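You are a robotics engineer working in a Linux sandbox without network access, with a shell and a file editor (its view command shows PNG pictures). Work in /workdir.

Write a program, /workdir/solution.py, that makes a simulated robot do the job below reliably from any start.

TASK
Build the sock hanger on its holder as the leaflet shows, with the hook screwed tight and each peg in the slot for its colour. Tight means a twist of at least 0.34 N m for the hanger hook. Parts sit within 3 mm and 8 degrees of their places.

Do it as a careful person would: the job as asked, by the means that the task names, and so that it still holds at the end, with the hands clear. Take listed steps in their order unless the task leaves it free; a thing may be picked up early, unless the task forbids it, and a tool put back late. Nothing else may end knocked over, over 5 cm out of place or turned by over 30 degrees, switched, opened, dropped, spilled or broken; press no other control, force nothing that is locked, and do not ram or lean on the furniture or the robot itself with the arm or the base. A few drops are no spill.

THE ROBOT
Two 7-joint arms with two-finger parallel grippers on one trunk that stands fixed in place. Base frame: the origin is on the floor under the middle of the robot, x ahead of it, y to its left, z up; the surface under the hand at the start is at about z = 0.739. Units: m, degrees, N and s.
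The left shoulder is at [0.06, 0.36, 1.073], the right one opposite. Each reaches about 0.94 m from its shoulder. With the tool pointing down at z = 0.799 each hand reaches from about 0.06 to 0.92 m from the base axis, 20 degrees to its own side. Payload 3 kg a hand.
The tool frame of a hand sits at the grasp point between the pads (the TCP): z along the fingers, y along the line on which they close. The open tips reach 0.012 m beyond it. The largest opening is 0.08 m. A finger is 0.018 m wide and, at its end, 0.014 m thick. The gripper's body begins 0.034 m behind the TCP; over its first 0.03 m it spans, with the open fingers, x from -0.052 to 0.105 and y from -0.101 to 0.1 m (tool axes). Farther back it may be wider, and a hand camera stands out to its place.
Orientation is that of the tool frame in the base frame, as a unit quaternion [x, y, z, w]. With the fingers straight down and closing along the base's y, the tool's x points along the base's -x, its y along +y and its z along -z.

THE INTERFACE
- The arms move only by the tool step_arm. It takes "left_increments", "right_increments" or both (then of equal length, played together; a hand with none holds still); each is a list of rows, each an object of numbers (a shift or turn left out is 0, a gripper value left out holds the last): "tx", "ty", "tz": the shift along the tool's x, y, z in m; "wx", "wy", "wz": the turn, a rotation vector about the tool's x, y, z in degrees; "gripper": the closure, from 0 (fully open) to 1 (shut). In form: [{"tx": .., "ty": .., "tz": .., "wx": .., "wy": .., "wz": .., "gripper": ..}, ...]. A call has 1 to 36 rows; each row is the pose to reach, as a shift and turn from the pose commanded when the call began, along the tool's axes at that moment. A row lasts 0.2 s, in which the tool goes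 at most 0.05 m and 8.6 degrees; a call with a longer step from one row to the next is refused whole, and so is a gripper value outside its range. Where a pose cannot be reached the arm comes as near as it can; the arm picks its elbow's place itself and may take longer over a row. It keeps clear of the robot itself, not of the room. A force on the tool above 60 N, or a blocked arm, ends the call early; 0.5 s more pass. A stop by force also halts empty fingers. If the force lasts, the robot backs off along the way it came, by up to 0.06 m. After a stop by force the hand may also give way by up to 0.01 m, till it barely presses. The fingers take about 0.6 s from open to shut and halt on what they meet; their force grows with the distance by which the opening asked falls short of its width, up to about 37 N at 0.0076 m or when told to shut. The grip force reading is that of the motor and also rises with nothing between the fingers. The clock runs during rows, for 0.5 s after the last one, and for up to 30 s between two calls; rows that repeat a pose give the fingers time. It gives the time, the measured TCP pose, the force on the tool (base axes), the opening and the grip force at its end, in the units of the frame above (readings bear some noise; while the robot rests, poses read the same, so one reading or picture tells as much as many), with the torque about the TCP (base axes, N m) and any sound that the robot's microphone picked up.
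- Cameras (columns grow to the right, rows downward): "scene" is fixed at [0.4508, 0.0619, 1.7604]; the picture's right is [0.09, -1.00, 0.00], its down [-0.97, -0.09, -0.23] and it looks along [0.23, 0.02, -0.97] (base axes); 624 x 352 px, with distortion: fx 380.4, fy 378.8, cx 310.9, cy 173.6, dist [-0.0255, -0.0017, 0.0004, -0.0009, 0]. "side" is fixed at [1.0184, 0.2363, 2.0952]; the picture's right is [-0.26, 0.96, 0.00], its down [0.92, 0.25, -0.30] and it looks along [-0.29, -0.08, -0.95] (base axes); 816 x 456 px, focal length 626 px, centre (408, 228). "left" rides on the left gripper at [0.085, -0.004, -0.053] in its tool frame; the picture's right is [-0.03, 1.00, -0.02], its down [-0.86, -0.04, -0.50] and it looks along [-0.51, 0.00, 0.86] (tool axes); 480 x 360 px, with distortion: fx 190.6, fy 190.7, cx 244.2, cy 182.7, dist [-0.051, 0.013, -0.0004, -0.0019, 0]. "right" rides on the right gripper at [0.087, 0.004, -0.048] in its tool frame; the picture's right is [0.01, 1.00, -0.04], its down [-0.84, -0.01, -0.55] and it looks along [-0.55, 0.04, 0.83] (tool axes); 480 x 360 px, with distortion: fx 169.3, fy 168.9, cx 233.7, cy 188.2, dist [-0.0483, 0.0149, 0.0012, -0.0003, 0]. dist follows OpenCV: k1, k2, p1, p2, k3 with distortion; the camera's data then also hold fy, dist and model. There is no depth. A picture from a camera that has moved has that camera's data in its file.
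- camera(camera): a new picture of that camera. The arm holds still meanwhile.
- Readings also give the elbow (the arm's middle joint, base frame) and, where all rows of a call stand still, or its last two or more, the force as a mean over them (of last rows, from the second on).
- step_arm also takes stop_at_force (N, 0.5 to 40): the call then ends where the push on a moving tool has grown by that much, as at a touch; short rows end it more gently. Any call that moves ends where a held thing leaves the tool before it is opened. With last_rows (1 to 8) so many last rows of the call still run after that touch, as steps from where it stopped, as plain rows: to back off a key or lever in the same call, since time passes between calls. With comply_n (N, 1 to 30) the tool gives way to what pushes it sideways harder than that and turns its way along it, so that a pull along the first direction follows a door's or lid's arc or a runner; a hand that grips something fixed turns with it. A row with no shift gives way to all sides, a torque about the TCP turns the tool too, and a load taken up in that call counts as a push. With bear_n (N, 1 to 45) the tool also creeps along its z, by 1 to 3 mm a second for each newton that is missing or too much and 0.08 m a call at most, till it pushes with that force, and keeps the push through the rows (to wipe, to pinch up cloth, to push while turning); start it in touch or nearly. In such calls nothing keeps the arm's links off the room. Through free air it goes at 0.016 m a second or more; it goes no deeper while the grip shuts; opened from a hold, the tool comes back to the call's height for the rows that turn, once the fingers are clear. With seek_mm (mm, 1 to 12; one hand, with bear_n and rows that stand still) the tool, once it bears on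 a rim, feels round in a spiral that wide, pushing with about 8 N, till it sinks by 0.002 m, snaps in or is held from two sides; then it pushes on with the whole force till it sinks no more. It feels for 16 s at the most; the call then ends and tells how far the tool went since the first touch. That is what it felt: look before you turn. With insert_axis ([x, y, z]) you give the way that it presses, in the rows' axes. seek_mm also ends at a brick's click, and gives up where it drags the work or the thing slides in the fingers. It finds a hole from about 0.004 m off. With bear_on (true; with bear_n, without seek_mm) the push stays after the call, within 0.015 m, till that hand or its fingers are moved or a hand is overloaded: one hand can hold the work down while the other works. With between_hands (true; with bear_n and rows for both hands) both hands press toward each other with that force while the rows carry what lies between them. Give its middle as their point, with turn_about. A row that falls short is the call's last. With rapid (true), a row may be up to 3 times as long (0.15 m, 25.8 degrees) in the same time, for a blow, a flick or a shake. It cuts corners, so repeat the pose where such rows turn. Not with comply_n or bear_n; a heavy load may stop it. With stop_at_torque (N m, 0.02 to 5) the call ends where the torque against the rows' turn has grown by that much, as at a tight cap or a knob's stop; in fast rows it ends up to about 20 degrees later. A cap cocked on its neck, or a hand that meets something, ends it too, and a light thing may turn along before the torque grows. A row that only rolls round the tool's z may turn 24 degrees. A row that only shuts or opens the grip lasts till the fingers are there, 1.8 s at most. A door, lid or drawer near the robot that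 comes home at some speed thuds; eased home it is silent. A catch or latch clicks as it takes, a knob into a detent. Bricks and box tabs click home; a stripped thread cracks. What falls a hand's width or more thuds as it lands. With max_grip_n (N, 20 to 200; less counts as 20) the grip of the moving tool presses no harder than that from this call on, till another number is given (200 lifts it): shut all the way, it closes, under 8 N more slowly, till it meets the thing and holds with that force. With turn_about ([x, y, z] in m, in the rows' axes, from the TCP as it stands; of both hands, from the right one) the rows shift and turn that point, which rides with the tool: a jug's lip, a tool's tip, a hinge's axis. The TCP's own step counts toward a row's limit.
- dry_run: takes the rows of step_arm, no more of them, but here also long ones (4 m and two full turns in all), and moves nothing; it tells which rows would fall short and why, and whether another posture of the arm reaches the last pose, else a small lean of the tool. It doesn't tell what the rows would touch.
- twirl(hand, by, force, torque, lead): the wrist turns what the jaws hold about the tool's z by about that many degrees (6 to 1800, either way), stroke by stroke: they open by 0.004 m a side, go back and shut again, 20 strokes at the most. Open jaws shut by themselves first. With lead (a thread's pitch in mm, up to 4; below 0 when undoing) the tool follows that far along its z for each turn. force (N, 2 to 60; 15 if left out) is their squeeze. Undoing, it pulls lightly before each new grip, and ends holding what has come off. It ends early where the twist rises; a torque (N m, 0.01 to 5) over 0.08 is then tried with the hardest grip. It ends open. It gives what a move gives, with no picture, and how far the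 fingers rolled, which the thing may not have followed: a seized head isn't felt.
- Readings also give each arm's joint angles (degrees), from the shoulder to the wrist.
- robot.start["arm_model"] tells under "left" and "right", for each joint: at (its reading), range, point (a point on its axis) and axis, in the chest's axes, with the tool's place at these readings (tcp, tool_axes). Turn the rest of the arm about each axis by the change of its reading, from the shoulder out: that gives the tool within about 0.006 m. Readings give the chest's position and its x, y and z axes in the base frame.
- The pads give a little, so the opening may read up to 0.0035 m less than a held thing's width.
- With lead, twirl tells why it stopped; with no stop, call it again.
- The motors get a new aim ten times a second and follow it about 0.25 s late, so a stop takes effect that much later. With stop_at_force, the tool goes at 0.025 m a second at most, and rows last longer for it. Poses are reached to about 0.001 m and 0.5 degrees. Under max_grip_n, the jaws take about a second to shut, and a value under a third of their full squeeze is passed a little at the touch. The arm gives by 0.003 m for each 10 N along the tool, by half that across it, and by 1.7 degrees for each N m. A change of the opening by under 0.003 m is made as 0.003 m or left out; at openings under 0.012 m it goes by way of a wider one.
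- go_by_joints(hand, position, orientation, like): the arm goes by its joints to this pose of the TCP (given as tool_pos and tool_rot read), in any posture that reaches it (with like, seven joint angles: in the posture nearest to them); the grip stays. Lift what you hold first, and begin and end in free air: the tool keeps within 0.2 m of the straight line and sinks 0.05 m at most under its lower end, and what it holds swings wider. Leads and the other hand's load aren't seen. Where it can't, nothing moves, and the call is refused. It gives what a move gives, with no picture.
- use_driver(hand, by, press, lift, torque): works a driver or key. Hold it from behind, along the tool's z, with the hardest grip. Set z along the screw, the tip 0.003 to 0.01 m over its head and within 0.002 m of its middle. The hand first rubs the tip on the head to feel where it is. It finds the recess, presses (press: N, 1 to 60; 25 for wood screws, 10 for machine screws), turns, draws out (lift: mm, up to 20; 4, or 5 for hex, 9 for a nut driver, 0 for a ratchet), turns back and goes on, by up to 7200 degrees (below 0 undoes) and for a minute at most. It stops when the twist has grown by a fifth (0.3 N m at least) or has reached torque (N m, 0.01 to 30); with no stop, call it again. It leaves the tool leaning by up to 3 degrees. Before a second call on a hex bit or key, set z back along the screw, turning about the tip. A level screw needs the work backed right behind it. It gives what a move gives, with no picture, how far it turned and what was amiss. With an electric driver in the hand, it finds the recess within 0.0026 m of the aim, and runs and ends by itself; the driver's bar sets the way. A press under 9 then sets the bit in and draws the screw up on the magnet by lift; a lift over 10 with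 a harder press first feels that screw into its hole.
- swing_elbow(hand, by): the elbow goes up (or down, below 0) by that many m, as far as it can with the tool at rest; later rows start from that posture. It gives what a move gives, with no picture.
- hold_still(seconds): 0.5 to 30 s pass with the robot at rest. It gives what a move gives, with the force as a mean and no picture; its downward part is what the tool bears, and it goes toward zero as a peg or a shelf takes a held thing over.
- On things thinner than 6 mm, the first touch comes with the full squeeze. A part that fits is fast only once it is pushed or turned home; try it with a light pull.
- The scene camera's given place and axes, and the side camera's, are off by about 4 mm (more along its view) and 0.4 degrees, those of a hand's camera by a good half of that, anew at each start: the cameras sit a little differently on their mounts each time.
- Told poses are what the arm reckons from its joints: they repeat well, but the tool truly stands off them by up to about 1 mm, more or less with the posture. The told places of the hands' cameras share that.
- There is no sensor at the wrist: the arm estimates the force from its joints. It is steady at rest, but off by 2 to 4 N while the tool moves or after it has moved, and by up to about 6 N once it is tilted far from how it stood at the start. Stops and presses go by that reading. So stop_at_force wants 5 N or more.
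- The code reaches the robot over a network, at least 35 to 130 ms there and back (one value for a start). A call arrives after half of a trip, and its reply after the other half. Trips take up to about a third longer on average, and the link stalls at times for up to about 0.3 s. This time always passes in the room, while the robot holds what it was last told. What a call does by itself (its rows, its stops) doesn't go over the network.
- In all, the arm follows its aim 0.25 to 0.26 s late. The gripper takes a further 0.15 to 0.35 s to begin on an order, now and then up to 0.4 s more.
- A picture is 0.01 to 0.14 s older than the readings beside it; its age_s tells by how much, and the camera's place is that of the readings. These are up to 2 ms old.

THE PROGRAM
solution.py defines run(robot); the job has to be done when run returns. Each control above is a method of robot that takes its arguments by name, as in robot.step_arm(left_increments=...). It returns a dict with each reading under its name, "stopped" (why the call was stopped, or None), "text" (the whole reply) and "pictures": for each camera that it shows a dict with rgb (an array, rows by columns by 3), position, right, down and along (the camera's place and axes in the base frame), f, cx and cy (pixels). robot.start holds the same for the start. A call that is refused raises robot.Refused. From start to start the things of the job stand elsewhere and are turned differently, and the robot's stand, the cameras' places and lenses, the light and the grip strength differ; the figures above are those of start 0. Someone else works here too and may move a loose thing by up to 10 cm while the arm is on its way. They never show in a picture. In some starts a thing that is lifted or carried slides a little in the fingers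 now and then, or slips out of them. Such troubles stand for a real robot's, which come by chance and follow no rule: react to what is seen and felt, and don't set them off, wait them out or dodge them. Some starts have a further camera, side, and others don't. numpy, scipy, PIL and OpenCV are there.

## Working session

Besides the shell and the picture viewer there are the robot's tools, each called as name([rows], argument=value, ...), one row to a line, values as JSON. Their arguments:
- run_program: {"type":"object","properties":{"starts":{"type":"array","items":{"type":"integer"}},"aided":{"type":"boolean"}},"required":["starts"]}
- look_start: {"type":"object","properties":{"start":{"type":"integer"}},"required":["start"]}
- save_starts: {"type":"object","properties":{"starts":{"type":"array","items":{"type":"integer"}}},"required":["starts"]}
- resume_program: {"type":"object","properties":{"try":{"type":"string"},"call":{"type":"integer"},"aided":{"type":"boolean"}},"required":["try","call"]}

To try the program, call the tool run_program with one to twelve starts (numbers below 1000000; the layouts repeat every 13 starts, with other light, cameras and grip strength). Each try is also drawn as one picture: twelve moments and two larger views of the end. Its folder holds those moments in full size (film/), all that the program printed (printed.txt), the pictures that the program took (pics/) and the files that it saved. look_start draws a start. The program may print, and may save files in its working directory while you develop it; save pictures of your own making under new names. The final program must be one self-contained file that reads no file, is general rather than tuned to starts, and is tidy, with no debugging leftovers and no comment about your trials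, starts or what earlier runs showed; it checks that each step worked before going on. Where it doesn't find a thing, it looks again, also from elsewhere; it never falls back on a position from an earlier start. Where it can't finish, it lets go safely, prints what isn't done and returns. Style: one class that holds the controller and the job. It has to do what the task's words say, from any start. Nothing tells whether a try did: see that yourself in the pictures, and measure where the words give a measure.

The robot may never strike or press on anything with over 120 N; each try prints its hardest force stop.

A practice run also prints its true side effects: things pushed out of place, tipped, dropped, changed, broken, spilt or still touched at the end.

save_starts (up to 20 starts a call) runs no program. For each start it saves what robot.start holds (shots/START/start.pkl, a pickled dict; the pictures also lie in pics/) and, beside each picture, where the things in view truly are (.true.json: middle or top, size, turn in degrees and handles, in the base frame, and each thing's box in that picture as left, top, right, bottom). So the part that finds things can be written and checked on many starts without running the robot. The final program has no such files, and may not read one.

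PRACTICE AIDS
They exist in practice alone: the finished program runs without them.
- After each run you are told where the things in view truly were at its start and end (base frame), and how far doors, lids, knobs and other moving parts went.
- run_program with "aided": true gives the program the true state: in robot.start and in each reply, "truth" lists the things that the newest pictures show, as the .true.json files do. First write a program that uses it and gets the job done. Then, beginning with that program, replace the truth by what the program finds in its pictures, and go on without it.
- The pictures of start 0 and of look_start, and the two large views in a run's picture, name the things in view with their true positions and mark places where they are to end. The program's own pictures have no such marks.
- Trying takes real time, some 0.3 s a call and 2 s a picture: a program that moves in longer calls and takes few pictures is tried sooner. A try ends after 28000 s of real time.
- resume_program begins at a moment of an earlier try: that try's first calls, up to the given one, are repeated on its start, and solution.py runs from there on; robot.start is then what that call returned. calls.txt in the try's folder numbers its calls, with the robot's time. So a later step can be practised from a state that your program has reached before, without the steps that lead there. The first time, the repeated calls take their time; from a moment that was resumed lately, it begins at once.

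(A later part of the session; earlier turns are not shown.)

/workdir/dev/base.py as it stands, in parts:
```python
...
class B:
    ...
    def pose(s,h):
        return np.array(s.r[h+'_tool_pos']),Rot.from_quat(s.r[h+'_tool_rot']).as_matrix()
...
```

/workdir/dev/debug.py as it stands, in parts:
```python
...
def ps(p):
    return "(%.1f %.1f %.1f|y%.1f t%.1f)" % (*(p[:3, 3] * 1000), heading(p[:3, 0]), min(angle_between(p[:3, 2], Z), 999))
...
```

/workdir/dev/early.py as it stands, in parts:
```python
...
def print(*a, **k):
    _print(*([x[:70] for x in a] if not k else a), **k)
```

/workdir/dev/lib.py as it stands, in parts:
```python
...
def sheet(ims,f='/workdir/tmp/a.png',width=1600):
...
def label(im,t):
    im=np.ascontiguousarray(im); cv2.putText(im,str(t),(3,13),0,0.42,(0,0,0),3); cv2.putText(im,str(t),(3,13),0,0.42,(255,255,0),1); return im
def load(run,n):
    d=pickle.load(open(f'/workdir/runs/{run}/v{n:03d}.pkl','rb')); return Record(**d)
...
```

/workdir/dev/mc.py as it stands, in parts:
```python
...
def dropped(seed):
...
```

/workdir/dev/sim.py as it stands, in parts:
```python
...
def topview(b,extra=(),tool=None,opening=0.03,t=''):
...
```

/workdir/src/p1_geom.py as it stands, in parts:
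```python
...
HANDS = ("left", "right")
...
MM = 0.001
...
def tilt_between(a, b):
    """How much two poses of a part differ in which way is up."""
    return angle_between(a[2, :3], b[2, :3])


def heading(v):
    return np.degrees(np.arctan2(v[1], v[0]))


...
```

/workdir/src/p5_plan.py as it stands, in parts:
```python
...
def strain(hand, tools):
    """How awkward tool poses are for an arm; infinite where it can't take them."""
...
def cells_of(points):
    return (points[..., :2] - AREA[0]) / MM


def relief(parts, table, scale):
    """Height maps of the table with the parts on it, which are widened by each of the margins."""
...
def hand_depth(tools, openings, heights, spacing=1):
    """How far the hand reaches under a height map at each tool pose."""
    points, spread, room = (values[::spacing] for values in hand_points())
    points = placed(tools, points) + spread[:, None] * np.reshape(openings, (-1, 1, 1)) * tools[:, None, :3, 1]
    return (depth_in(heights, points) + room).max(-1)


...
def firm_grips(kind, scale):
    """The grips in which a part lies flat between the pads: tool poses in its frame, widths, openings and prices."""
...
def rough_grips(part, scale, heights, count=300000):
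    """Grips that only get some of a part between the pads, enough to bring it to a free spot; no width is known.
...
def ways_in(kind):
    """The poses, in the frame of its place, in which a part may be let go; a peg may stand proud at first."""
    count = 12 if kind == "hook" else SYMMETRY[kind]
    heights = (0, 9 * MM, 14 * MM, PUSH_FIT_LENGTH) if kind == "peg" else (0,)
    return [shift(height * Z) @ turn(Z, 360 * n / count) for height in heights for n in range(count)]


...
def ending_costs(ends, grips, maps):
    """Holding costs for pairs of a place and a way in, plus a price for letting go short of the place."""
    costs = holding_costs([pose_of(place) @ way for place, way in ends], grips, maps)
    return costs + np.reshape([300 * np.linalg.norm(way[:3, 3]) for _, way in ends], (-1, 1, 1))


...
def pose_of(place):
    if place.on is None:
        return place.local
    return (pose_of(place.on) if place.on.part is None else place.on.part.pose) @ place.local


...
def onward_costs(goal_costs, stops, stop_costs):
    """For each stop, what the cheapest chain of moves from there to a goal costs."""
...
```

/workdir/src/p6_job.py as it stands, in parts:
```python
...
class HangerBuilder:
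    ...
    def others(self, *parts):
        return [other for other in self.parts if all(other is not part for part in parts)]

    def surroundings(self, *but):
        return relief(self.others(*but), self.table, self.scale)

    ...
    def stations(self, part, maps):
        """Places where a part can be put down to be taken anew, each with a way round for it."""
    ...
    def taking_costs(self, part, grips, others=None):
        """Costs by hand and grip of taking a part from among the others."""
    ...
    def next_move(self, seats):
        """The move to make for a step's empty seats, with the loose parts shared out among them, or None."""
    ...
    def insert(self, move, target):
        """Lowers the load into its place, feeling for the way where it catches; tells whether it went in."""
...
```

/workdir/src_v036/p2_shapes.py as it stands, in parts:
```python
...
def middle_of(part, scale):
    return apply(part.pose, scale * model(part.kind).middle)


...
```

View /workdir/tmp/a.png

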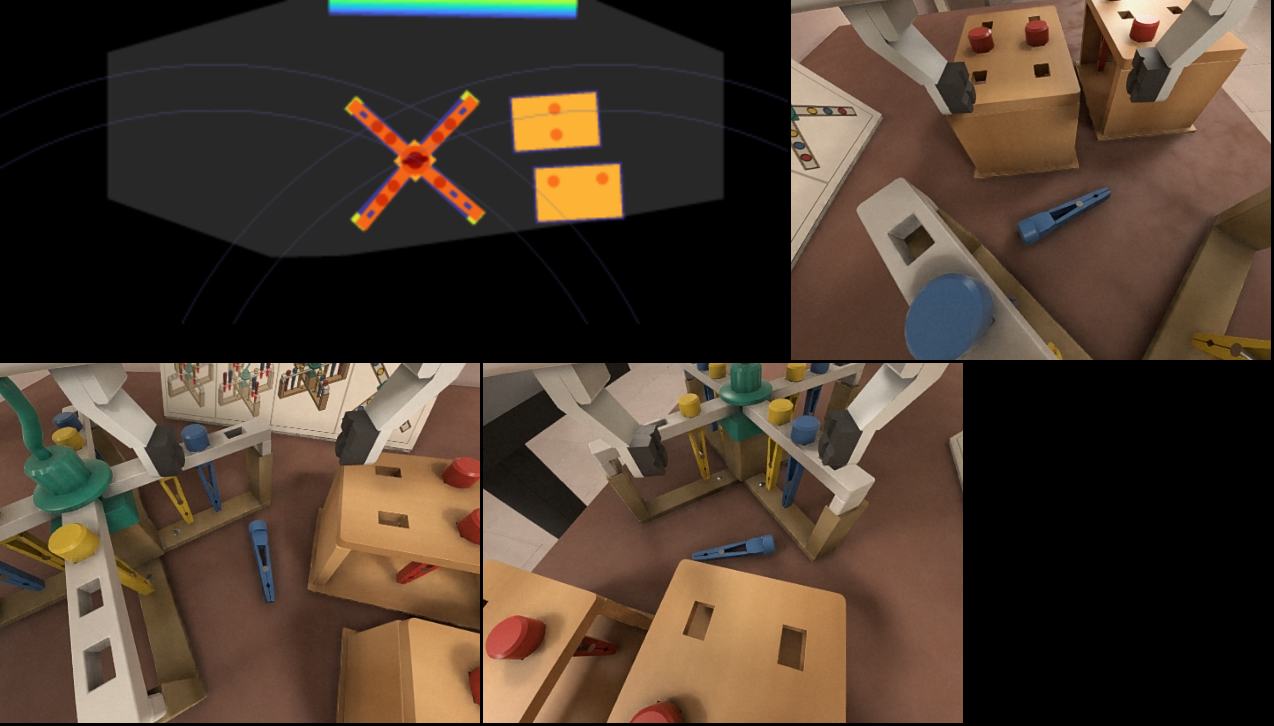

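```bash
cd /workdir/dev; cat > mc2.py <<'EOF'
"""mc2.py FIRST COUNT : dropped peg, with the hanger on and off"""
from mc import *
def off(b,p):
    b.parts=b.others(*[s.part for s in b.seats])
res=[]
for seed in range(int(sys.argv[1]),int(sys.argv[1])+int(sys.argv[2])):
    b,p,s=dropped(seed); im=topview(b); out=[]
    for k in range(2):
        g=rough_grips(p,b.scale,b.surroundings(p)[0]); c=b.taking_costs(p,g); out.append(c.min(initial=np.inf))
        off(b,p)
    res.append((seed,out,im)); print(seed,np.round(out),end='; ',flush=True)
pickle.dump(res,open('/workdir/tmp/mc2_%s.pkl'%sys.argv[1],'wb'))
print('\n',np.isfinite([r[1] for r in res]).mean(0))
EOF
(OMP_NUM_THREADS=1 python mc2.py 0 39 > ../tmp/m1.txt &  OMP_NUM_THREADS=1 python mc2.py 39 39 > ../tmp/m2.txt; wait); cat ../tmp/m1.txt ../tmp/m2.txt
```

```text
0 [inf  9.]; 1 [inf  9.]; 2 [inf  3.]; 3 [4. 1.]; 4 [inf inf]; 5 [inf inf]; 6 [inf inf]; 7 [1. 1.]; 8 [inf inf]; 9 [inf 11.]; 10 [inf inf]; 11 [inf inf]; 12 [10.  6.]; 13 [inf  6.]; 14 [inf inf]; 15 [inf  2.]; 16 [inf  3.]; 17 [inf  9.]; 18 [inf 10.]; 19 [inf  4.]; 20 [3. 2.]; 21 [inf inf]; 22 [11.  6.]; 23 [inf  4.]; 24 [inf  3.]; 25 [inf  2.]; 26 [2. 2.]; 27 [3. 2.]; 28 [7. 2.]; 29 [inf inf]; 30 [inf inf]; 31 [inf inf]; 32 [inf inf]; 33 [3. 2.]; 34 [inf inf]; 35 [inf  7.]; 36 [inf  4.]; 37 [inf  3.]; 38 [inf  7.]; 
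 [0.2308 0.6667]
39 [inf inf]; 40 [inf  7.]; 41 [inf  2.]; 42 [inf inf]; 43 [inf 16.]; 44 [inf  9.]; 45 [11.  3.]; 46 [inf inf]; 47 [inf inf]; 48 [inf  4.]; 49 [inf  2.]; 50 [9. 6.]; 51 [inf inf]; 52 [inf 10.]; 53 [inf inf]; 54 [inf  3.]; 55 [inf  2.]; 56 [2. 2.]; 57 [inf  5.]; 58 [inf inf]; 59 [inf  9.]; 60 [inf inf]; 61 [inf 10.]; 62 [inf  2.]; 63 [inf  5.]; 64 [inf  4.]; 65 [inf inf]; 66 [inf inf]; 67 [3. 2.]; 68 [inf inf]; 69 [8. 4.]; 70 [inf  3.]; 71 [inf  6.]; 72 [inf  8.]; 73 [inf inf]; 74 [inf  3.]; 75 [inf  2.]; 76 [4. 4.]; 77 [inf 18.]; 
 [0.1538 0.6923]
```

```bash
cd /workdir/dev; cat > ../tmp/t.py <<'EOF'
import sys; sys.path.insert(0,'/workdir/dev')
from sim import *
R=pickle.load(open('/workdir/tmp/mc2_0.pkl','rb'))+pickle.load(open('/workdir/tmp/mc2_39.pkl','rb'))
ims=[label(cv2.resize(im[15:150,130:370],None,fx=1.3,fy=1.3),s) for s,o,im in R if np.isinf(o[1])]
sheet(ims)
EOF
rm -f ../tmp/a.png; OMP_NUM_THREADS=1 python ../tmp/t.py
```

```text
(no output)
```

View /workdir/tmp/a.png

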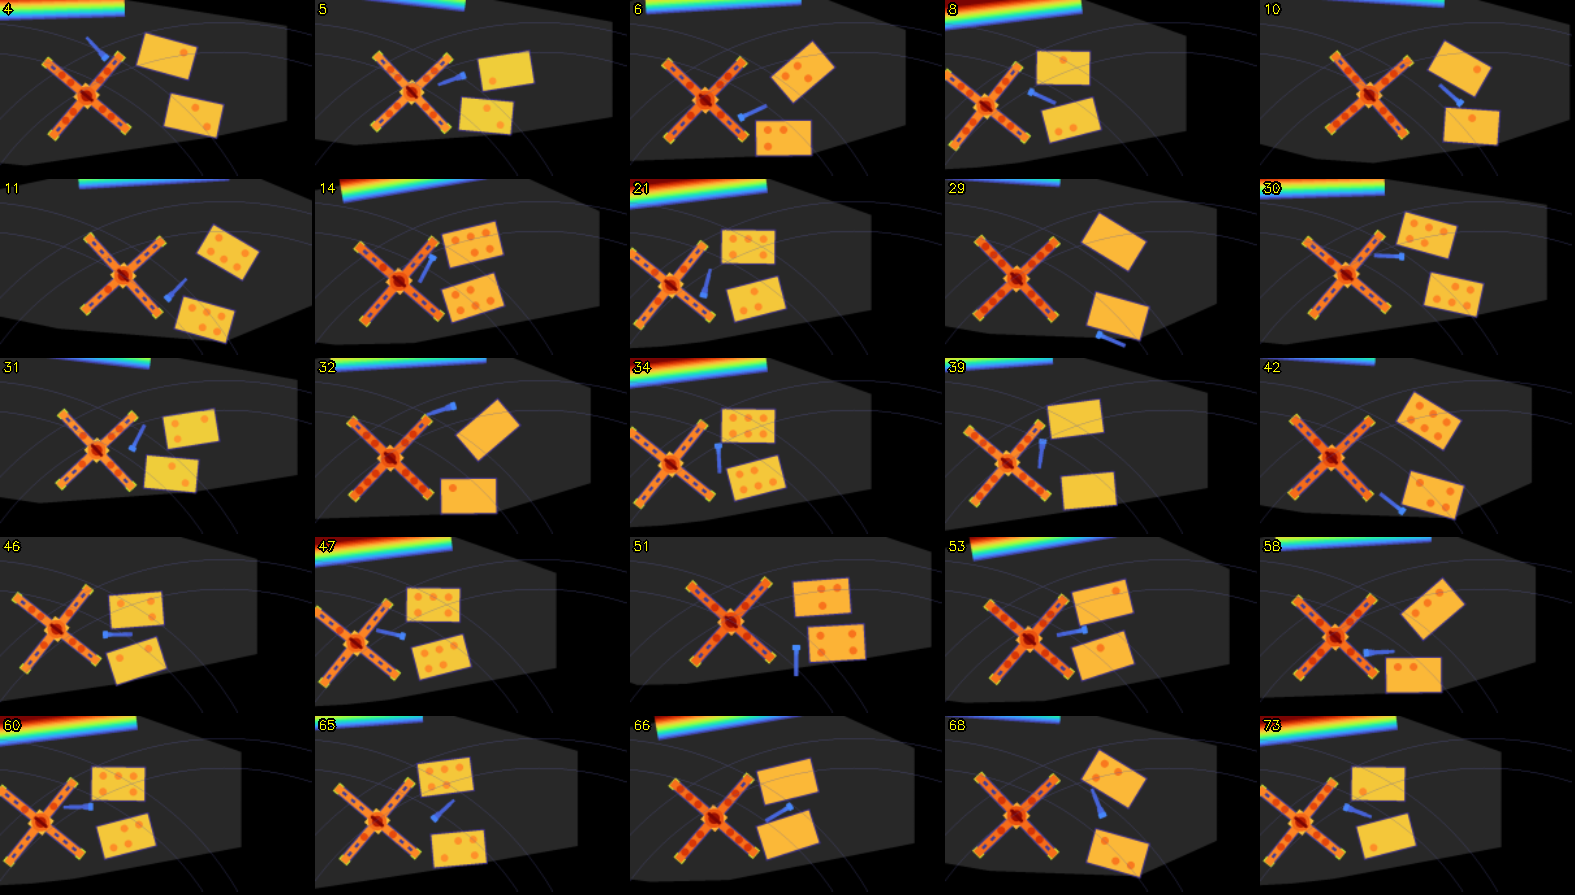

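```bash
cd /workdir/dev; grep -n "SPINE" ../src/p[12]*.py; sed -n '/^def finger_boxes/,/^def /p' ../src/p[23]*.py; cat > mc3.py <<'EOF'
"""mc3.py FIRST COUNT : where can the fingertips get down to the table near a dropped peg?"""
from mc import *
def landings(b,p,count=400000,radius=0.22):
    r=np.random.default_rng(0); c=middle_of(p,b.scale)
    at=np.c_[c[:2]+r.uniform(-radius,radius,(count,2)),np.full(count,b.table+6*MM)]
    turns=Rotation.from_euler("ZYX", r.uniform((0,115,-21),(360,245,21),(count,3)),degrees=True)
    tools=np.tile(np.eye(4),(count,1,1)); tools[:,:3,:3]=turns.as_matrix(); tools[:,:3,3]=at
    tools[:,2,3]=b.table+MM*(1+np.abs(tools[:,2,:3])@(9,28,12))
    ok=np.flatnonzero(np.isfinite(np.min([strain(h,tools) for h in HANDS],0))&(np.abs(tools[:,2,1])<0.2))
    H=b.surroundings(p)[0]
    for sp in (131,43,13,3): 
        ok=np.concatenate([k[hand_depth(tools[k],np.full(len(k),0.028),H,sp)<0] for k in np.array_split(ok,40)])
    return tools[ok]
ims=[]
for seed in range(int(sys.argv[1]),int(sys.argv[1])+int(sys.argv[2])):
    b,p,s=dropped(seed); T=landings(b,p)
    h=relief(b.parts,b.table,b.scale)[0]-b.table
    im=cv2.applyColorMap(np.uint8(np.clip(h/0.12,0,1)*255),cv2.COLORMAP_TURBO)[...,::-1].copy(); im[h<1e-3]=40; im[(h<1e-3)&(b.ground==0)]=0
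    for t in T:
        c=np.int32(cells_of(t[:3,3])); a=heading(t[:3,1])%180
        cv2.circle(im,(int(c[1]),int(c[0])),1,cv2.cvtColor(np.uint8([[[a,120,255]]]),cv2.COLOR_HSV2RGB)[0,0].tolist(),-1)
    c=np.int32(cells_of(b.holder.pose[:3,3]))
    ims.append(label(cv2.resize(im[c[0]-220:c[0]+200,c[1]-400:c[1]+130][::-1,::-1],None,fx=.7,fy=.7,interpolation=cv2.INTER_AREA),seed))
sheet(ims)
EOF
rm -f ../tmp/a.png; time OMP_NUM_THREADS=1 python mc3.py 1 12
```

```text
../src/p1_geom.py:80:SPINE = {"hub": [(0, 0, 6), (0, 0, 26), (0, 0, 46)], "arm": [(x, 0, 18) for x in range(-63, 64, 21)],
def finger_boxes(opening):
    """The two fingers in the tool frame."""
    boxes = []
    for side in (-1, 1):
        for half, inner, outer, back, front in ((9, 0, 14, -8, 11), (9.5, 3, 19, -20, -8), (11, 4, 26, -36, -20)):
            ys = sorted((side * (opening / MM / 2 + inner), side * (opening / MM / 2 + outer)))
            boxes.append([(-half, ys[0], back), (half, ys[1], front)])
    return MM * np.array(boxes)


def grown(boxes, margin):
real	0m13.869s
user	0m13.408s
sys	0m0.472s
```

View /workdir/tmp/a.png

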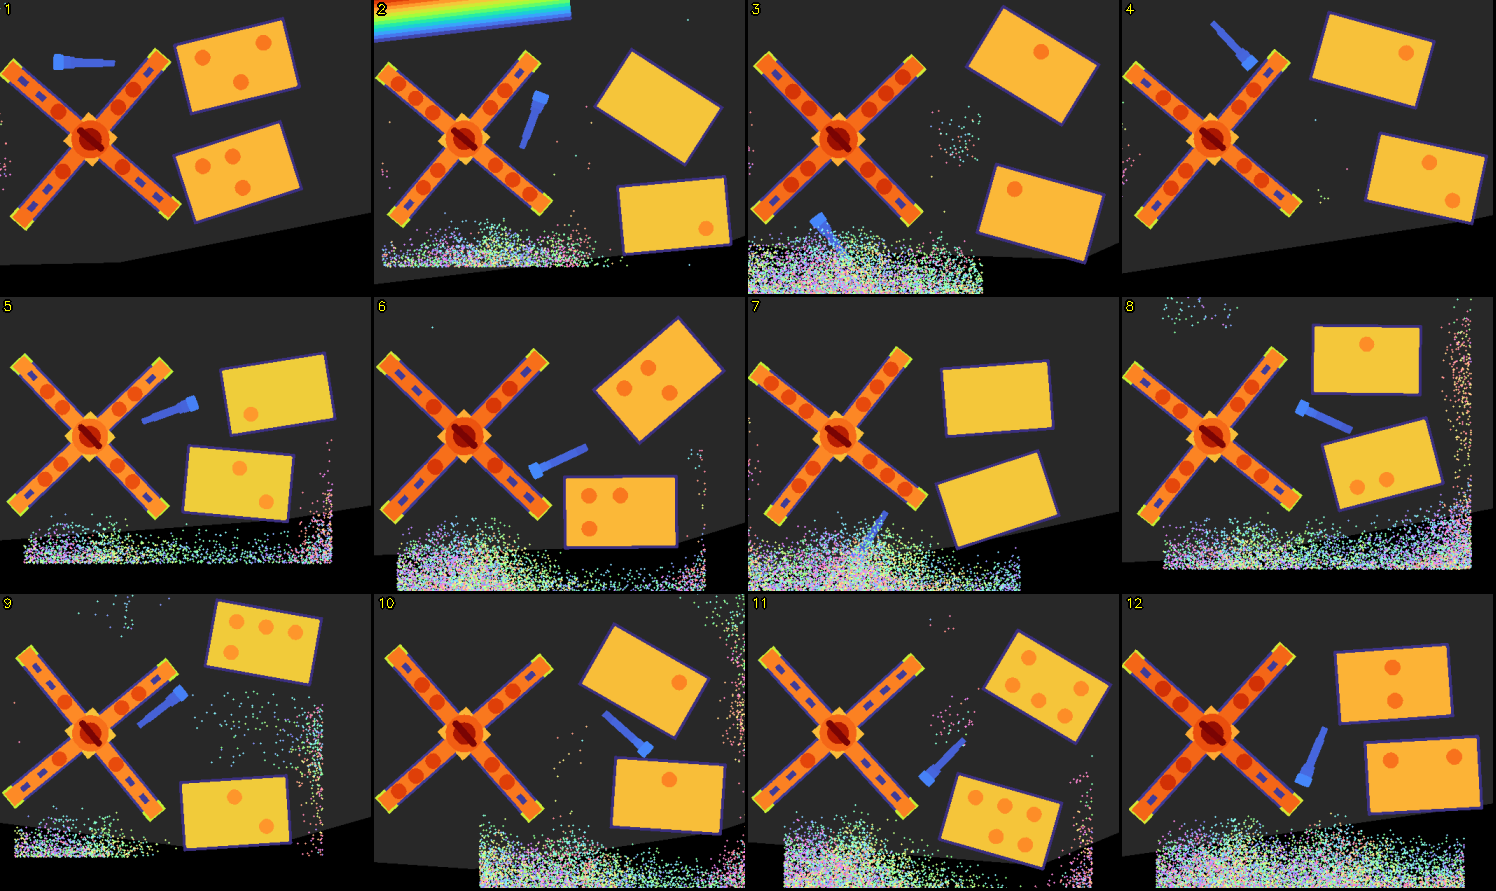

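```bash
cd /workdir; grep -n "height_in_place peg" -A3 runs/038_start100/log.txt | grep "refit peg\|=height" | cut -c1-150 | head -12; n=$(grep -n "insert_peg.*yellow peg of arm" runs/038_start100/log.txt | grep "end(73[6-9]" | cut -d: -f1); dev/ln 038_start100 $n $((n+24)) 170
```

```text
992-        refit peg 0.74 n35 /18 d [ 0.6 -1.   1.4] [-0.5  1.3 -1.3] (746.4 -63.5 819.8|y39.0 t0.0) TRUE d[ 0.6  0.5 -0.9] y-140.0 t0
993-      =height_in_place -2.663e-05 
1133-        refit peg 0.58 n38 /18 d [ 0.3 -0.2  1.1] [   1.2    0.4 -179.9] (657.0 -135.1 819.5|y-140.4 t0.0) TRUE d[-0.   0.1 -0.5] y38.0 t0
1134-      =height_in_place -0.0004149 
1199-        refit peg 0.77 n57 /18 d [-0.5 -0.2  3. ] [-0.2  1.1 -0.1] (737.4 -143.0 821.6|y-50.1 t0.0) TRUE d[ 0.6  0.  -0.7] y-52.0 t0
1200-      =height_in_place 0.001752 
1265-        refit peg 0.71 n51 /18 d [ 0.3 -0.1  1.3] [-0.   1.1 -0.1] (665.9 -53.9 819.9|y129.4 t0.0) TRUE d[-0.9 -0.1 -1. ] y129.0 t0
1266-      =height_in_place 5.419e-05 
1344-        refit peg 0.89 n73 /18 d [ 2.  -2.2  1.1] [-0.   1.1 -1.2] (772.8 -44.9 819.7|y37.7 t0.0) TRUE d[-0.8 -0.1 -0.7] y37.0 t0
1345-      =height_in_place -0.000209 
1406-        refit peg 0.85 n64 /18 d [0.7 0.3 1.4] [-0.5  0.6 -0.5] (646.3 -29.3 819.7|y129.0 t0.0) TRUE d[-0.3  0.3 -0.8] y129.0 t0
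1407-      =height_in_place -0.0001335 
 insert_peg move[2.3 right peg/yellow(737.9 -143.0 898.4|y-50.1 t0.1) grip(0.0 0.0 13.0|y-150.0 t180.0) end(737.6 -143.1 819.9|y-50.2 t0.0) final=yellow peg of arm 4] (73
 #535 r 11r {'saf': 7} [ 737.8 -142.9 859.8] F [-0.7, 0.8, 1.4] Tz 0.21 w17.2/48 t863 
 bear_down right (737.6 -143.1 832.9|y159.8 t180.0) 48
 #536 r 2r {'saf': 25} [ 737.8 -143.1 858.5] F [-0.8, 0.6, 7.7] Tz 0.15 w17.2/48 t864 
 #537 r 2r {'saf': 25} [ 737.7 -143.1 858.5] F [-0.9, -0.1, 15.5] Tz 0.16 w17.2/48 t865 
 #538 r 2r {'saf': 25} [ 737.7 -143.2 858.4] F [-2.1, 0.1, 23.7] Tz 0.16 w17.2/48 t866 
 #539 r 2r {'saf': 25} [ 737.9 -143.1 858.3] F [-1.5, 0.7, 29.3] Tz 0.14 w17.2/48 t867 
 #540 r 2r {'saf': 25} [ 737.3 -143.2 854.4] F [-0.7, -0.2, 31.2] Tz 0.15 w17.2/48 t868 
 #541 r 2r {'saf': 25} [ 737.3 -143.1 850.3] F [-0.9, 0.0, 32.8] Tz 0.17 w17.2/48 t869 
 #542 r 2r {'saf': 25} [ 737.3 -143.4 845.5] F [-1.0, -0.1, 33.2] Tz 0.13 w17.2/48 t870 
 #543 r 2r {'saf': 25} [ 737.4 -143.2 840.1] F [-1.6, -0.2, 33.4] Tz 0.19 w17.2/48 t871 
 #544 r 2r {'saf': 25} [ 737.5 -143. 835.3] F [-2.2, -0.7, 33.4] Tz 0.03 w17.2/48 t872 
 #545 r 2r {'saf': 25} [ 737.6 -142.9 831.7] F [-3.8, -1.5, 36.1] Tz 0.07 w17.2/48 t873 
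 #546 r 1r {'saf': 25} [ 737.6 -142.9 831.7] F [-4.9, -1.9, 38.3] Tz 0.09 w17.2/48 t873 
 #547 r 1r {'saf': 25} [ 737.6 -142.9 831.7] F [-3.5, -1.1, 41.2] Tz 0.08 w17.2/48 t874 
 #548 r 1r {'saf': 25} [ 737.6 -142.9 831.6] F [-5.0, -1.7, 44.9] Tz 0.09 w17.2/48 t875 
 #549 r 1r [ 737.7 -142.8 831.7] F [-1.6, -0.7, 3.8] Tz 0.08 w17.2/48 t876 
 =bear_down True 
 =insert_peg True 
 =insert True 
 =deliver True 
 #550 r 1r g27 [ 737.8 -142.9 831.6] F [-0.9, -0.2, 4.2] Tz 0.14 w27.2/0 t876 
 #551 r 4r [ 737.7 -143.4 875. ] F [0.0, 0.8, 0.4] Tz 0.06 w27.2/0 t878 
 PIC 68 right
```

```bash
cd /workdir; n=$(grep -n "push_home" runs/038_start90/log.txt | head -1 | cut -d: -f1); dev/ln 038_start90 $((n-12)) $((n+68)) 140 | grep -v "'saf': 25"; dev/ln 038_start97 272 290 170; dev/ln 038_start95 165 200 170
```

```text
 look_at [0.8029 0.0355 0.8301] 0.16 0
 travel left (792.4 35.5 918.1|y180.0 t170.0) 0.08
 #423 r 20r [ 563.5 -623.1 1056.2] F [1.9, 4.0, 0.2] Tz 0.01 w28.5/0 t705 
 #424 r 1r [ 550.3 -658.3 1061.1] F [0.8, -0.8, -2.1] Tz -0.05 w28.5/0 t707 
 #425 l 19r g80 [792.4 35.3 917.1] F [-0.5, -0.2, -1.4] Tz -0.01 w79.6/0 t711 
 PIC 50 left
 height_in_place peg/yellow(802.9 35.5 845.7|y47.8 t0.3) yellow peg of arm 1 view50
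 refit arm 0.91 n184 /8 d [-0. 0.2 0. ] [-0. -0. -0.] (818.8 53.3 806.7|y47.8 t0.0) TRUE d[ 1.2 -0.3 -1.4] y48.0 t0
 refit peg 0.88 n74 /19 d [0. 0.3 0.4] [-0.2 0.2 -0. ] (802.9 35.8 846.2|y47.8 t0.0) TRUE d[ 1.1 0.2 -0.3] y48.0 t0
 =height_in_place 0.01612 
 push_home peg/yellow(802.9 35.8 846.2|y47.8 t0.0) yellow peg of arm 1
 travel left (806.6 36.4 940.7|y-170.0 t165.0) 0
 #427 l 2r g0 [806.8 36.6 940.7] F [-2.2, -0.3, -0.7] Tz -0.01 w0.0/49 t713 
 work_in left (806.6 36.4 854.0|y-170.0 t165.0) 48
 #428 l 17r {'saf': 7} [807.5 36.2 869.4] F [-2.7, -0.4, -1.6] Tz -0.07 w0.0/50 t718 STOP r17 force
 bear_down left (806.6 36.4 854.0|y-170.0 t165.0) 48
 #441 l 1r [805. 37.1 855.1] F [-0.5, -0.9, 0.2] Tz -0.05 w0.0/49 t730 
 =bear_down False 
 =press True 
 =work_in True 
 #442 l 6r [806.4 37.4 940.6] F [-2.0, 0.5, -1.5] Tz -0.14 w0.0/49 t732 
 look_at [0.8029 0.0357 0.8301] 0.16 60
 travel right (790.1 13.6 915.0|y-120.0 t160.0) 0.08
 #443 l 18r [ 548.7 659.3 1061.5] F [-1.1, -0.2, -1.0] Tz -0.02 w0.0/50 t736 
 #444 r 20r g80 [791.7 13.3 948.5] F [1.2, 0.7, -0.6] Tz -0.2 w79.6/0 t741 
 #445 r 1r g80 [791.4 12.9 915.4] F [-0.1, 2.2, -1.0] Tz -0.17 w79.6/0 t742 
 PIC 51 right
 height_in_place peg/yellow(802.9 35.8 846.2|y47.8 t0.0) yellow peg of arm 1 view51
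 refit arm 0.74 n93 /8 d [-0.8 -1.1 0. ] [0. 0. 0.1] (817.9 52.2 806.7|y47.9 t0.0) TRUE d[ 2.1 0.8 -1.4] y48.0 t0
 refit peg 0.37 n22 /19 d [0. 0. 0.] [ 0. 0. -0.] (802.9 35.8 846.2|y47.8 t0.0) TRUE d[ 1.1 0.2 -17.3] y48.0 t0
 refit arm 0.74 n93 /8 d [-0. -0. 0.] [-0. -0. 0.] (817.9 52.2 806.7|y47.9 t0.0) TRUE d[ 2.1 0.8 -1.4] y48.0 t0
 push_home peg/yellow(802.9 35.8 846.2|y47.8 t0.0) yellow peg of arm 1
 travel left (805.8 35.2 940.7|y-170.0 t165.0) 0
 #447 r 20r [ 562.6 -623.6 1053.3] F [1.5, 1.0, -2.4] Tz -0.12 w79.6/0 t748 
 #448 r 1r [ 549.6 -660.3 1059. ] F [1.1, 1.8, -1.8] Tz -0.13 w79.6/0 t749 
 #449 l 18r g0 [805.4 35.6 939.7] F [-1.7, 0.2, -0.9] Tz -0.09 w0.0/49 t753 
 work_in left (805.8 35.2 854.0|y-170.0 t165.0) 48
 #450 l 17r {'saf': 7} [805.7 34.8 857.2] F [-0.8, 1.0, 0.9] Tz -0.12 w0.0/50 t757 
 #451 l 5r {'saf': 7} [805.7 34.8 855.2] F [-0.4, 1.4, 0.6] Tz -0.14 w0.0/49 t759 STOP r5 force
 bear_down left (805.8 35.2 854.0|y-170.0 t165.0) 48
 #461 l 1r [805. 35.1 855.4] F [-2.1, 1.5, 4.2] Tz -0.1 w0.0/49 t768 
 =bear_down False 
 =press True 
 =work_in True 
 #462 l 6r [805.5 35.5 940.3] F [-2.0, 0.1, -0.3] Tz -0.09 w0.0/49 t770 
 look_at [0.8021 0.0346 0.8301] 0.16 -60
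 travel left (787.0 60.7 898.4|y120.0 t170.0) 0.08
 #463 l 14r g80 [786.9 61.5 898.1] F [-2.0, 0.3, -0.3] Tz -0.19 w80.0/0 t773 
 PIC 52 left
 height_in_place peg/yellow(802.9 35.8 846.2|y47.8 t0.0) yellow peg of arm 1 view52
 #88 l 1r g0 [769.1 516.1 756.7] F [-1.4, -1.5, 1.8] Tz 0.19 w21.1/36 t186 
 #89 l 3r [769.3 516.4 781.5] F [-3.5, -0.1, -0.9] Tz 0.06 w21.1/35 t187 
 travel left (753.7 31.0 847.3|y136.8 t180.0)
 #90 l 20r [756. 30.6 850.7] F [-2.6, -0.6, 7.3] Tz 0.2 w20.9/35 t191 
 PIC 23 left
 held arm 0.60 n36 /60 d [-6. 5.3 -6.6] [12.9 13.7 0. ] (776.3 11.2 822.2|y-43.1 t18.4) TRUE d[ -8.9 6.3 -32.2] y-47.0 t45
 refit hub 0.92 n132 /3 d [0.1 0. 0. ] [ 0. 0. -0.5] (718.8 63.9 787.0|y46.3 t0.0) TRUE d[ 0.2 1.1 -0.2] y46.0 t0
 =deliver False 
 #92 l 1r g0 [755.9 30.8 850.4] F [-2.5, -0.7, 6.6] Tz 0.23 w20.9/36 t193 
 put_aside move[0.8 left arm/white(776.2 11.4 821.9|y-43.1 t18.4) grip(-35.9 0.0 22.1|y180.0 t180.0) end(779.4 5.9 804.6|y-43.7 t0.0) final=arm 4]
 travel left (745.6 480.2 816.0|y180.0 t179.5)
 work_in left (730.7 31.0 813.9|y50.0 t179.5)
 #57 l 4r {'saf': 7} [730.1 31.1 817.9] F [0.5, 1.4, -0.8] Tz 0.14 w51.1/53 t131 
 #58 l 6r {'saf': 7} [730.7 31. 818.2] F [0.2, 1.3, -0.2] Tz 0.1 w51.1/52 t132 STOP r4 force
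 bear_down left (730.7 31.0 813.9|y50.0 t179.5) 0
 =bear_down False 
 =press False 
 feel_in left
 #59 l 3r {'bear_n': 10, 'seek_mm': 4, 'insert_axis': [0.008938350962191895, -0.0002318534686078402, 0.9999600252640332]} [731.1 30.6 818.3] F [-6.7, 3.9, 9.0] Tz -0.12 w
 #60 l 1r [731.2 30.7 818.3] F [-2.2, 2.3, 2.5] Tz -0.02 w51.1/53 t150 
 #61 l 1r {'saf': 7} [731.2 30.7 818.3] F [-3.0, 2.8, 3.9] Tz -0.01 w51.1/52 t151 
 #62 l 6r {'saf': 7} [731.2 30.8 818.2] F [0.1, 2.1, -1.6] Tz 0.04 w51.1/52 t152 STOP r3 force
 bear_down left (731.2 30.7 813.9|y50.0 t179.5) 15
 #63 l 2r {'saf': 25} [731.2 30.8 818.2] F [-4.5, 7.0, 7.5] Tz 0.01 w51.1/53 t153 
 #64 l 2r {'saf': 25} [731.3 31.2 818.3] F [-3.5, 3.1, 11.2] Tz 0.11 w51.1/53 t154 
 #65 l 1r {'saf': 25} [731.1 31.1 818.3] F [-0.7, 1.3, 14.6] Tz 0.06 w51.1/52 t155 
 #66 l 1r [731.2 31.1 818.3] F [0.1, 2.5, 2.2] Tz 0.09 w51.1/52 t156 
 =bear_down False 
 =press False 
 =work_in False 
 =insert False 
 #67 l 2r [731. 30.9 836.9] F [1.2, 1.6, -2.5] Tz -0.13 w51.1/52 t157 
 travel left (730.7 31.0 833.4|y50.0 t179.5)
 #68 l 1r [731. 31.1 833.5] F [0.3, 1.6, 0.8] Tz 0.05 w51.1/53 t157 
 PIC 17 left
 held hub 0.82 n125 /3 d [ 0.4 -0.2 -4.2] [ 0.3 -0.2 -0. ] (731.3 31.2 801.7|y50.1 t0.4) TRUE d[-0.3 -0.1 -0.3] y50.0 t0
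 refit holder 0.90 n254 /3 d [ 0. -0.4 0. ] [-0. -0. -0.] (730.7 30.8 735.1|y49.9 t0.0) 
 travel left (730.4 30.9 837.6|y50.0 t179.2)
 #70 l 1r [730.8 31.1 837. ] F [0.7, -0.1, -1.4] Tz -0.06 w51.1/52 t158 
 PIC 18 left
 held hub 0.83 n125 /1 d [-0.2 -0.1 0.1] [-0.1 0.1 -0. ] (730.9 31.1 805.4|y50.1 t0.3) TRUE d[ 0. -0. 0.1] y50.0 t0
```

```bash
cd /workdir; python - <<'EOF'
import re,glob,collections,numpy as np
C=collections.defaultdict(collections.Counter); H=[]; Fm={}
for f in sorted(glob.glob('runs/02[5-9]*/log.txt')+glob.glob('runs/03*/log.txt')):
    key=None; t=[l.strip() for l in open(f)]
    for i,l in enumerate(t):
        m=re.match(r'=next_move move\[\S+ \w+ (\w+)/\w+\(.*?t([\d.]+)\) grip\((\S+) (\S+) (\S+)\|.*final=(.*?)\]',l)
        if m:
            key=int(15*round((float(m[3])+20)/15)-20) if m[1]=='arm' and m[6]!='station' else None
            if key is not None: C[key]['n']+=1
        if l.startswith('DROP'): key=None
        if key is not None:
            if l.startswith('feel_in'): C[key]['feel']+=1
            if 'left the tool' in l: C[key]['slip']+=1
            if l.startswith('=sits False'): C[key]['nosit']+=1
            m=re.match(r'held arm.*TRUE.* t(\d+)',l)
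            if m and int(m[1])>=3: C[key]['t%s'%m[1]]+=1
        if l.startswith('=height_in_place') and 'refit peg' in t[i-1]: H.append(1000*float(l.split()[1]))
for k in sorted(C): print(k,dict(C[k]))
H=np.array(H); print(len(H),np.histogram(H,[-9,-1.8,-1.2,-.8,-.4,0,.4,.8,1.2,1.8,3,99]))
EOF
grep -n -B1 -A12 "held arm 0.60" runs/038_start97/log.txt | cut -c1-200 | tail -9;  dev/ln 038_start97 290 300 170
```

```text
-35 {'n': 102, 'slip': 6, 'feel': 3, 't3': 2, 't4': 1, 't179': 1, 'nosit': 4, 't140': 1, 't45': 1}
-20 {'n': 230, 'feel': 10, 't5': 2, 't13': 1, 't3': 4, 't9': 1, 'nosit': 3, 't4': 5, 't179': 1, 'slip': 3}
-5 {'n': 31, 'feel': 1}
10 {'n': 19, 'nosit': 1}
25 {'n': 27, 'nosit': 1}
55 {'n': 24, 'nosit': 1}
1045 (array([  0,   2,  17, 190, 439, 228,  50,  13,  14,   9,  83]), array([-9. , -1.8, -1.2, -0.8, -0.4,  0. ,  0.4,  0.8,  1.2,  1.8,  3. ,
       99. ]))
287-    put_aside move[0.8 left arm/white(776.2 11.4 821.9|y-43.1 t18.4) grip(-35.9 0.0 22.1|y180.0 t180.0) end(779.4 5.9 804.6|y-43.7 t0.0) final=arm 4]
288-      deliver move[0.8 left arm/white(776.2 11.4 821.9|y-43.1 t18.4) grip(-35.9 0.0 22.1|y180.0 t180.0) end(773.7 480.0 757.5|y0.0 t18.4) final=station]
289-        aim move[0.8 left arm/white(776.2 11.4 821.9|y-43.1 t18.4) grip(-35.9 0.0 22.1|y180.0 t180.0) end(773.7 480.0 757.5|y0.0 t18.4) final=station]
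290-          travel left (745.6 480.2 816.0|y180.0 t179.5)
291-            #93  l 19r   [744.5 480.6 816.5] F [-2.3, 0.4, 4.1] Tz 0.19 w20.6/35 q [-11  44   1  91  -1  43  -9] t198  
292-          =travel True 
293-        =aim (745.6 480.2 786.0|y180.0 t179.5) 
294-        insert move[0.8 left arm/white(772.6 480.4 788.1|y0.2 t18.3) grip(-35.9 0.0 22.1|y180.0 t180.0) end(773.7 480.0 757.5|y0.0 t18.4) final=station] (745.6 480.2 786.0|y180.0 t179.5)
295-          press left (745.6 480.2 786.0|y180.0 t179.5)
 travel left (745.6 480.2 816.0|y180.0 t179.5)
 #93 l 19r [744.5 480.6 816.5] F [-2.3, 0.4, 4.1] Tz 0.19 w20.6/35 t198 
 =aim (745.6 480.2 786.0|y180.0 t179.5) 
 #94 l 6r {'saf': 7} [744.5 480.2 798.8] F [-0.6, -0.8, 0.6] Tz 0.07 w20.4/35 t199 STOP r6 force
 bear_down left (745.6 480.2 786.0|y180.0 t179.5) 0
 =bear_down False 
 =press False 
 =insert True 
```

```bash
cd /workdir/dev; cat > ../tmp/t.py <<'EOF'
import sys; sys.path.insert(0,'/workdir/dev')
from room import *
ims=[]
def tv(b,**k): return cv2.resize(topview(b,**k),None,fx=1.3,fy=1.3)
b,p,n=dropped(2)
for k in range(3):
    seats=[s for s in b.seats[1:5] if s.part is None]
    m=b.next_move(seats); ims.append(tv(b,tool=p.pose@m.grip,opening=m.opening))
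    grips,maps=firm_grips('arm',b.scale),b.surroundings(p); stops=b.stations(p,maps); sc=ending_costs(stops,grips,maps)
    ways=[(seats[0],w) for w in ways_in('arm')]; on=onward_costs(ending_costs(ways,grips,maps),stops,sc)
    print(ps(p.pose),ps(m.grip),m.cost,ps(pose_of(m.place)),'firm',b.taking_costs(p,grips).min(1))
    D={}
    for (s,w),o in zip(stops,on):
        if tilt_between(s.local@w,p.pose)<3: D.setdefault(tuple((s.local[:2,3]*10).round()),[]).append('%.0f:%.0f'%(heading(s.local[:3,0]),o))
    if k==0:
        for a,v in D.items(): print(a,v)
    p.pose=pose_of(m.place); ims.append(tv(b,tool=p.pose@m.grip,opening=m.opening))
b,p,n=dropped(30); ims.append(tv(b))
sheet(ims)
EOF
rm -f ../tmp/a.png; OMP_NUM_THREADS=1 python ../tmp/t.py
```

```text
(714.7 16.1 749.0|y-97.7 t90.0) (2.5 7.3 17.0|y-4.0 t85.2) 74.39837157160514 (720.0 -315.8 749.0|y180.0 t90.0) firm [inf inf]
(np.float64(7.0), np.float64(3.0)) ['-0:36', '30:35', '60:34', '90:35', '120:36', '150:35', '180:34', '-150:36', '-120:28', '-90:28', '-60:34', '-30:38']
(np.float64(7.0), np.float64(-3.0)) ['-0:inf', '30:inf', '60:inf', '90:inf', '120:inf', '150:inf', '180:inf', '-150:inf', '-120:inf', '-90:inf', '-60:inf', '-30:inf']
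(np.float64(7.0), np.float64(4.0)) ['-0:34', '30:31', '60:32', '90:28', '120:29', '150:34', '180:34', '-150:34', '-120:32', '-90:28', '-60:34', '-30:34']
(np.float64(7.0), np.float64(0.0)) ['-0:inf']
(np.float64(8.0), np.float64(5.0)) ['-0:33', '30:30', '60:28', '90:34', '120:34', '150:34', '180:34', '-150:34', '-120:35', '-90:33', '-60:28', '-30:34']
(720.0 -315.8 749.0|y180.0 t90.0) (18.0 3.1 17.5|y2.5 t89.5) 69.81284103634285 (720.0 -315.8 749.0|y180.0 t90.0) firm [inf 1.2]
(720.0 -315.8 749.0|y180.0 t90.0) (18.0 3.1 17.5|y2.5 t89.5) 69.81284103634285 (720.0 -315.8 749.0|y180.0 t90.0) firm [inf 1.2]
```

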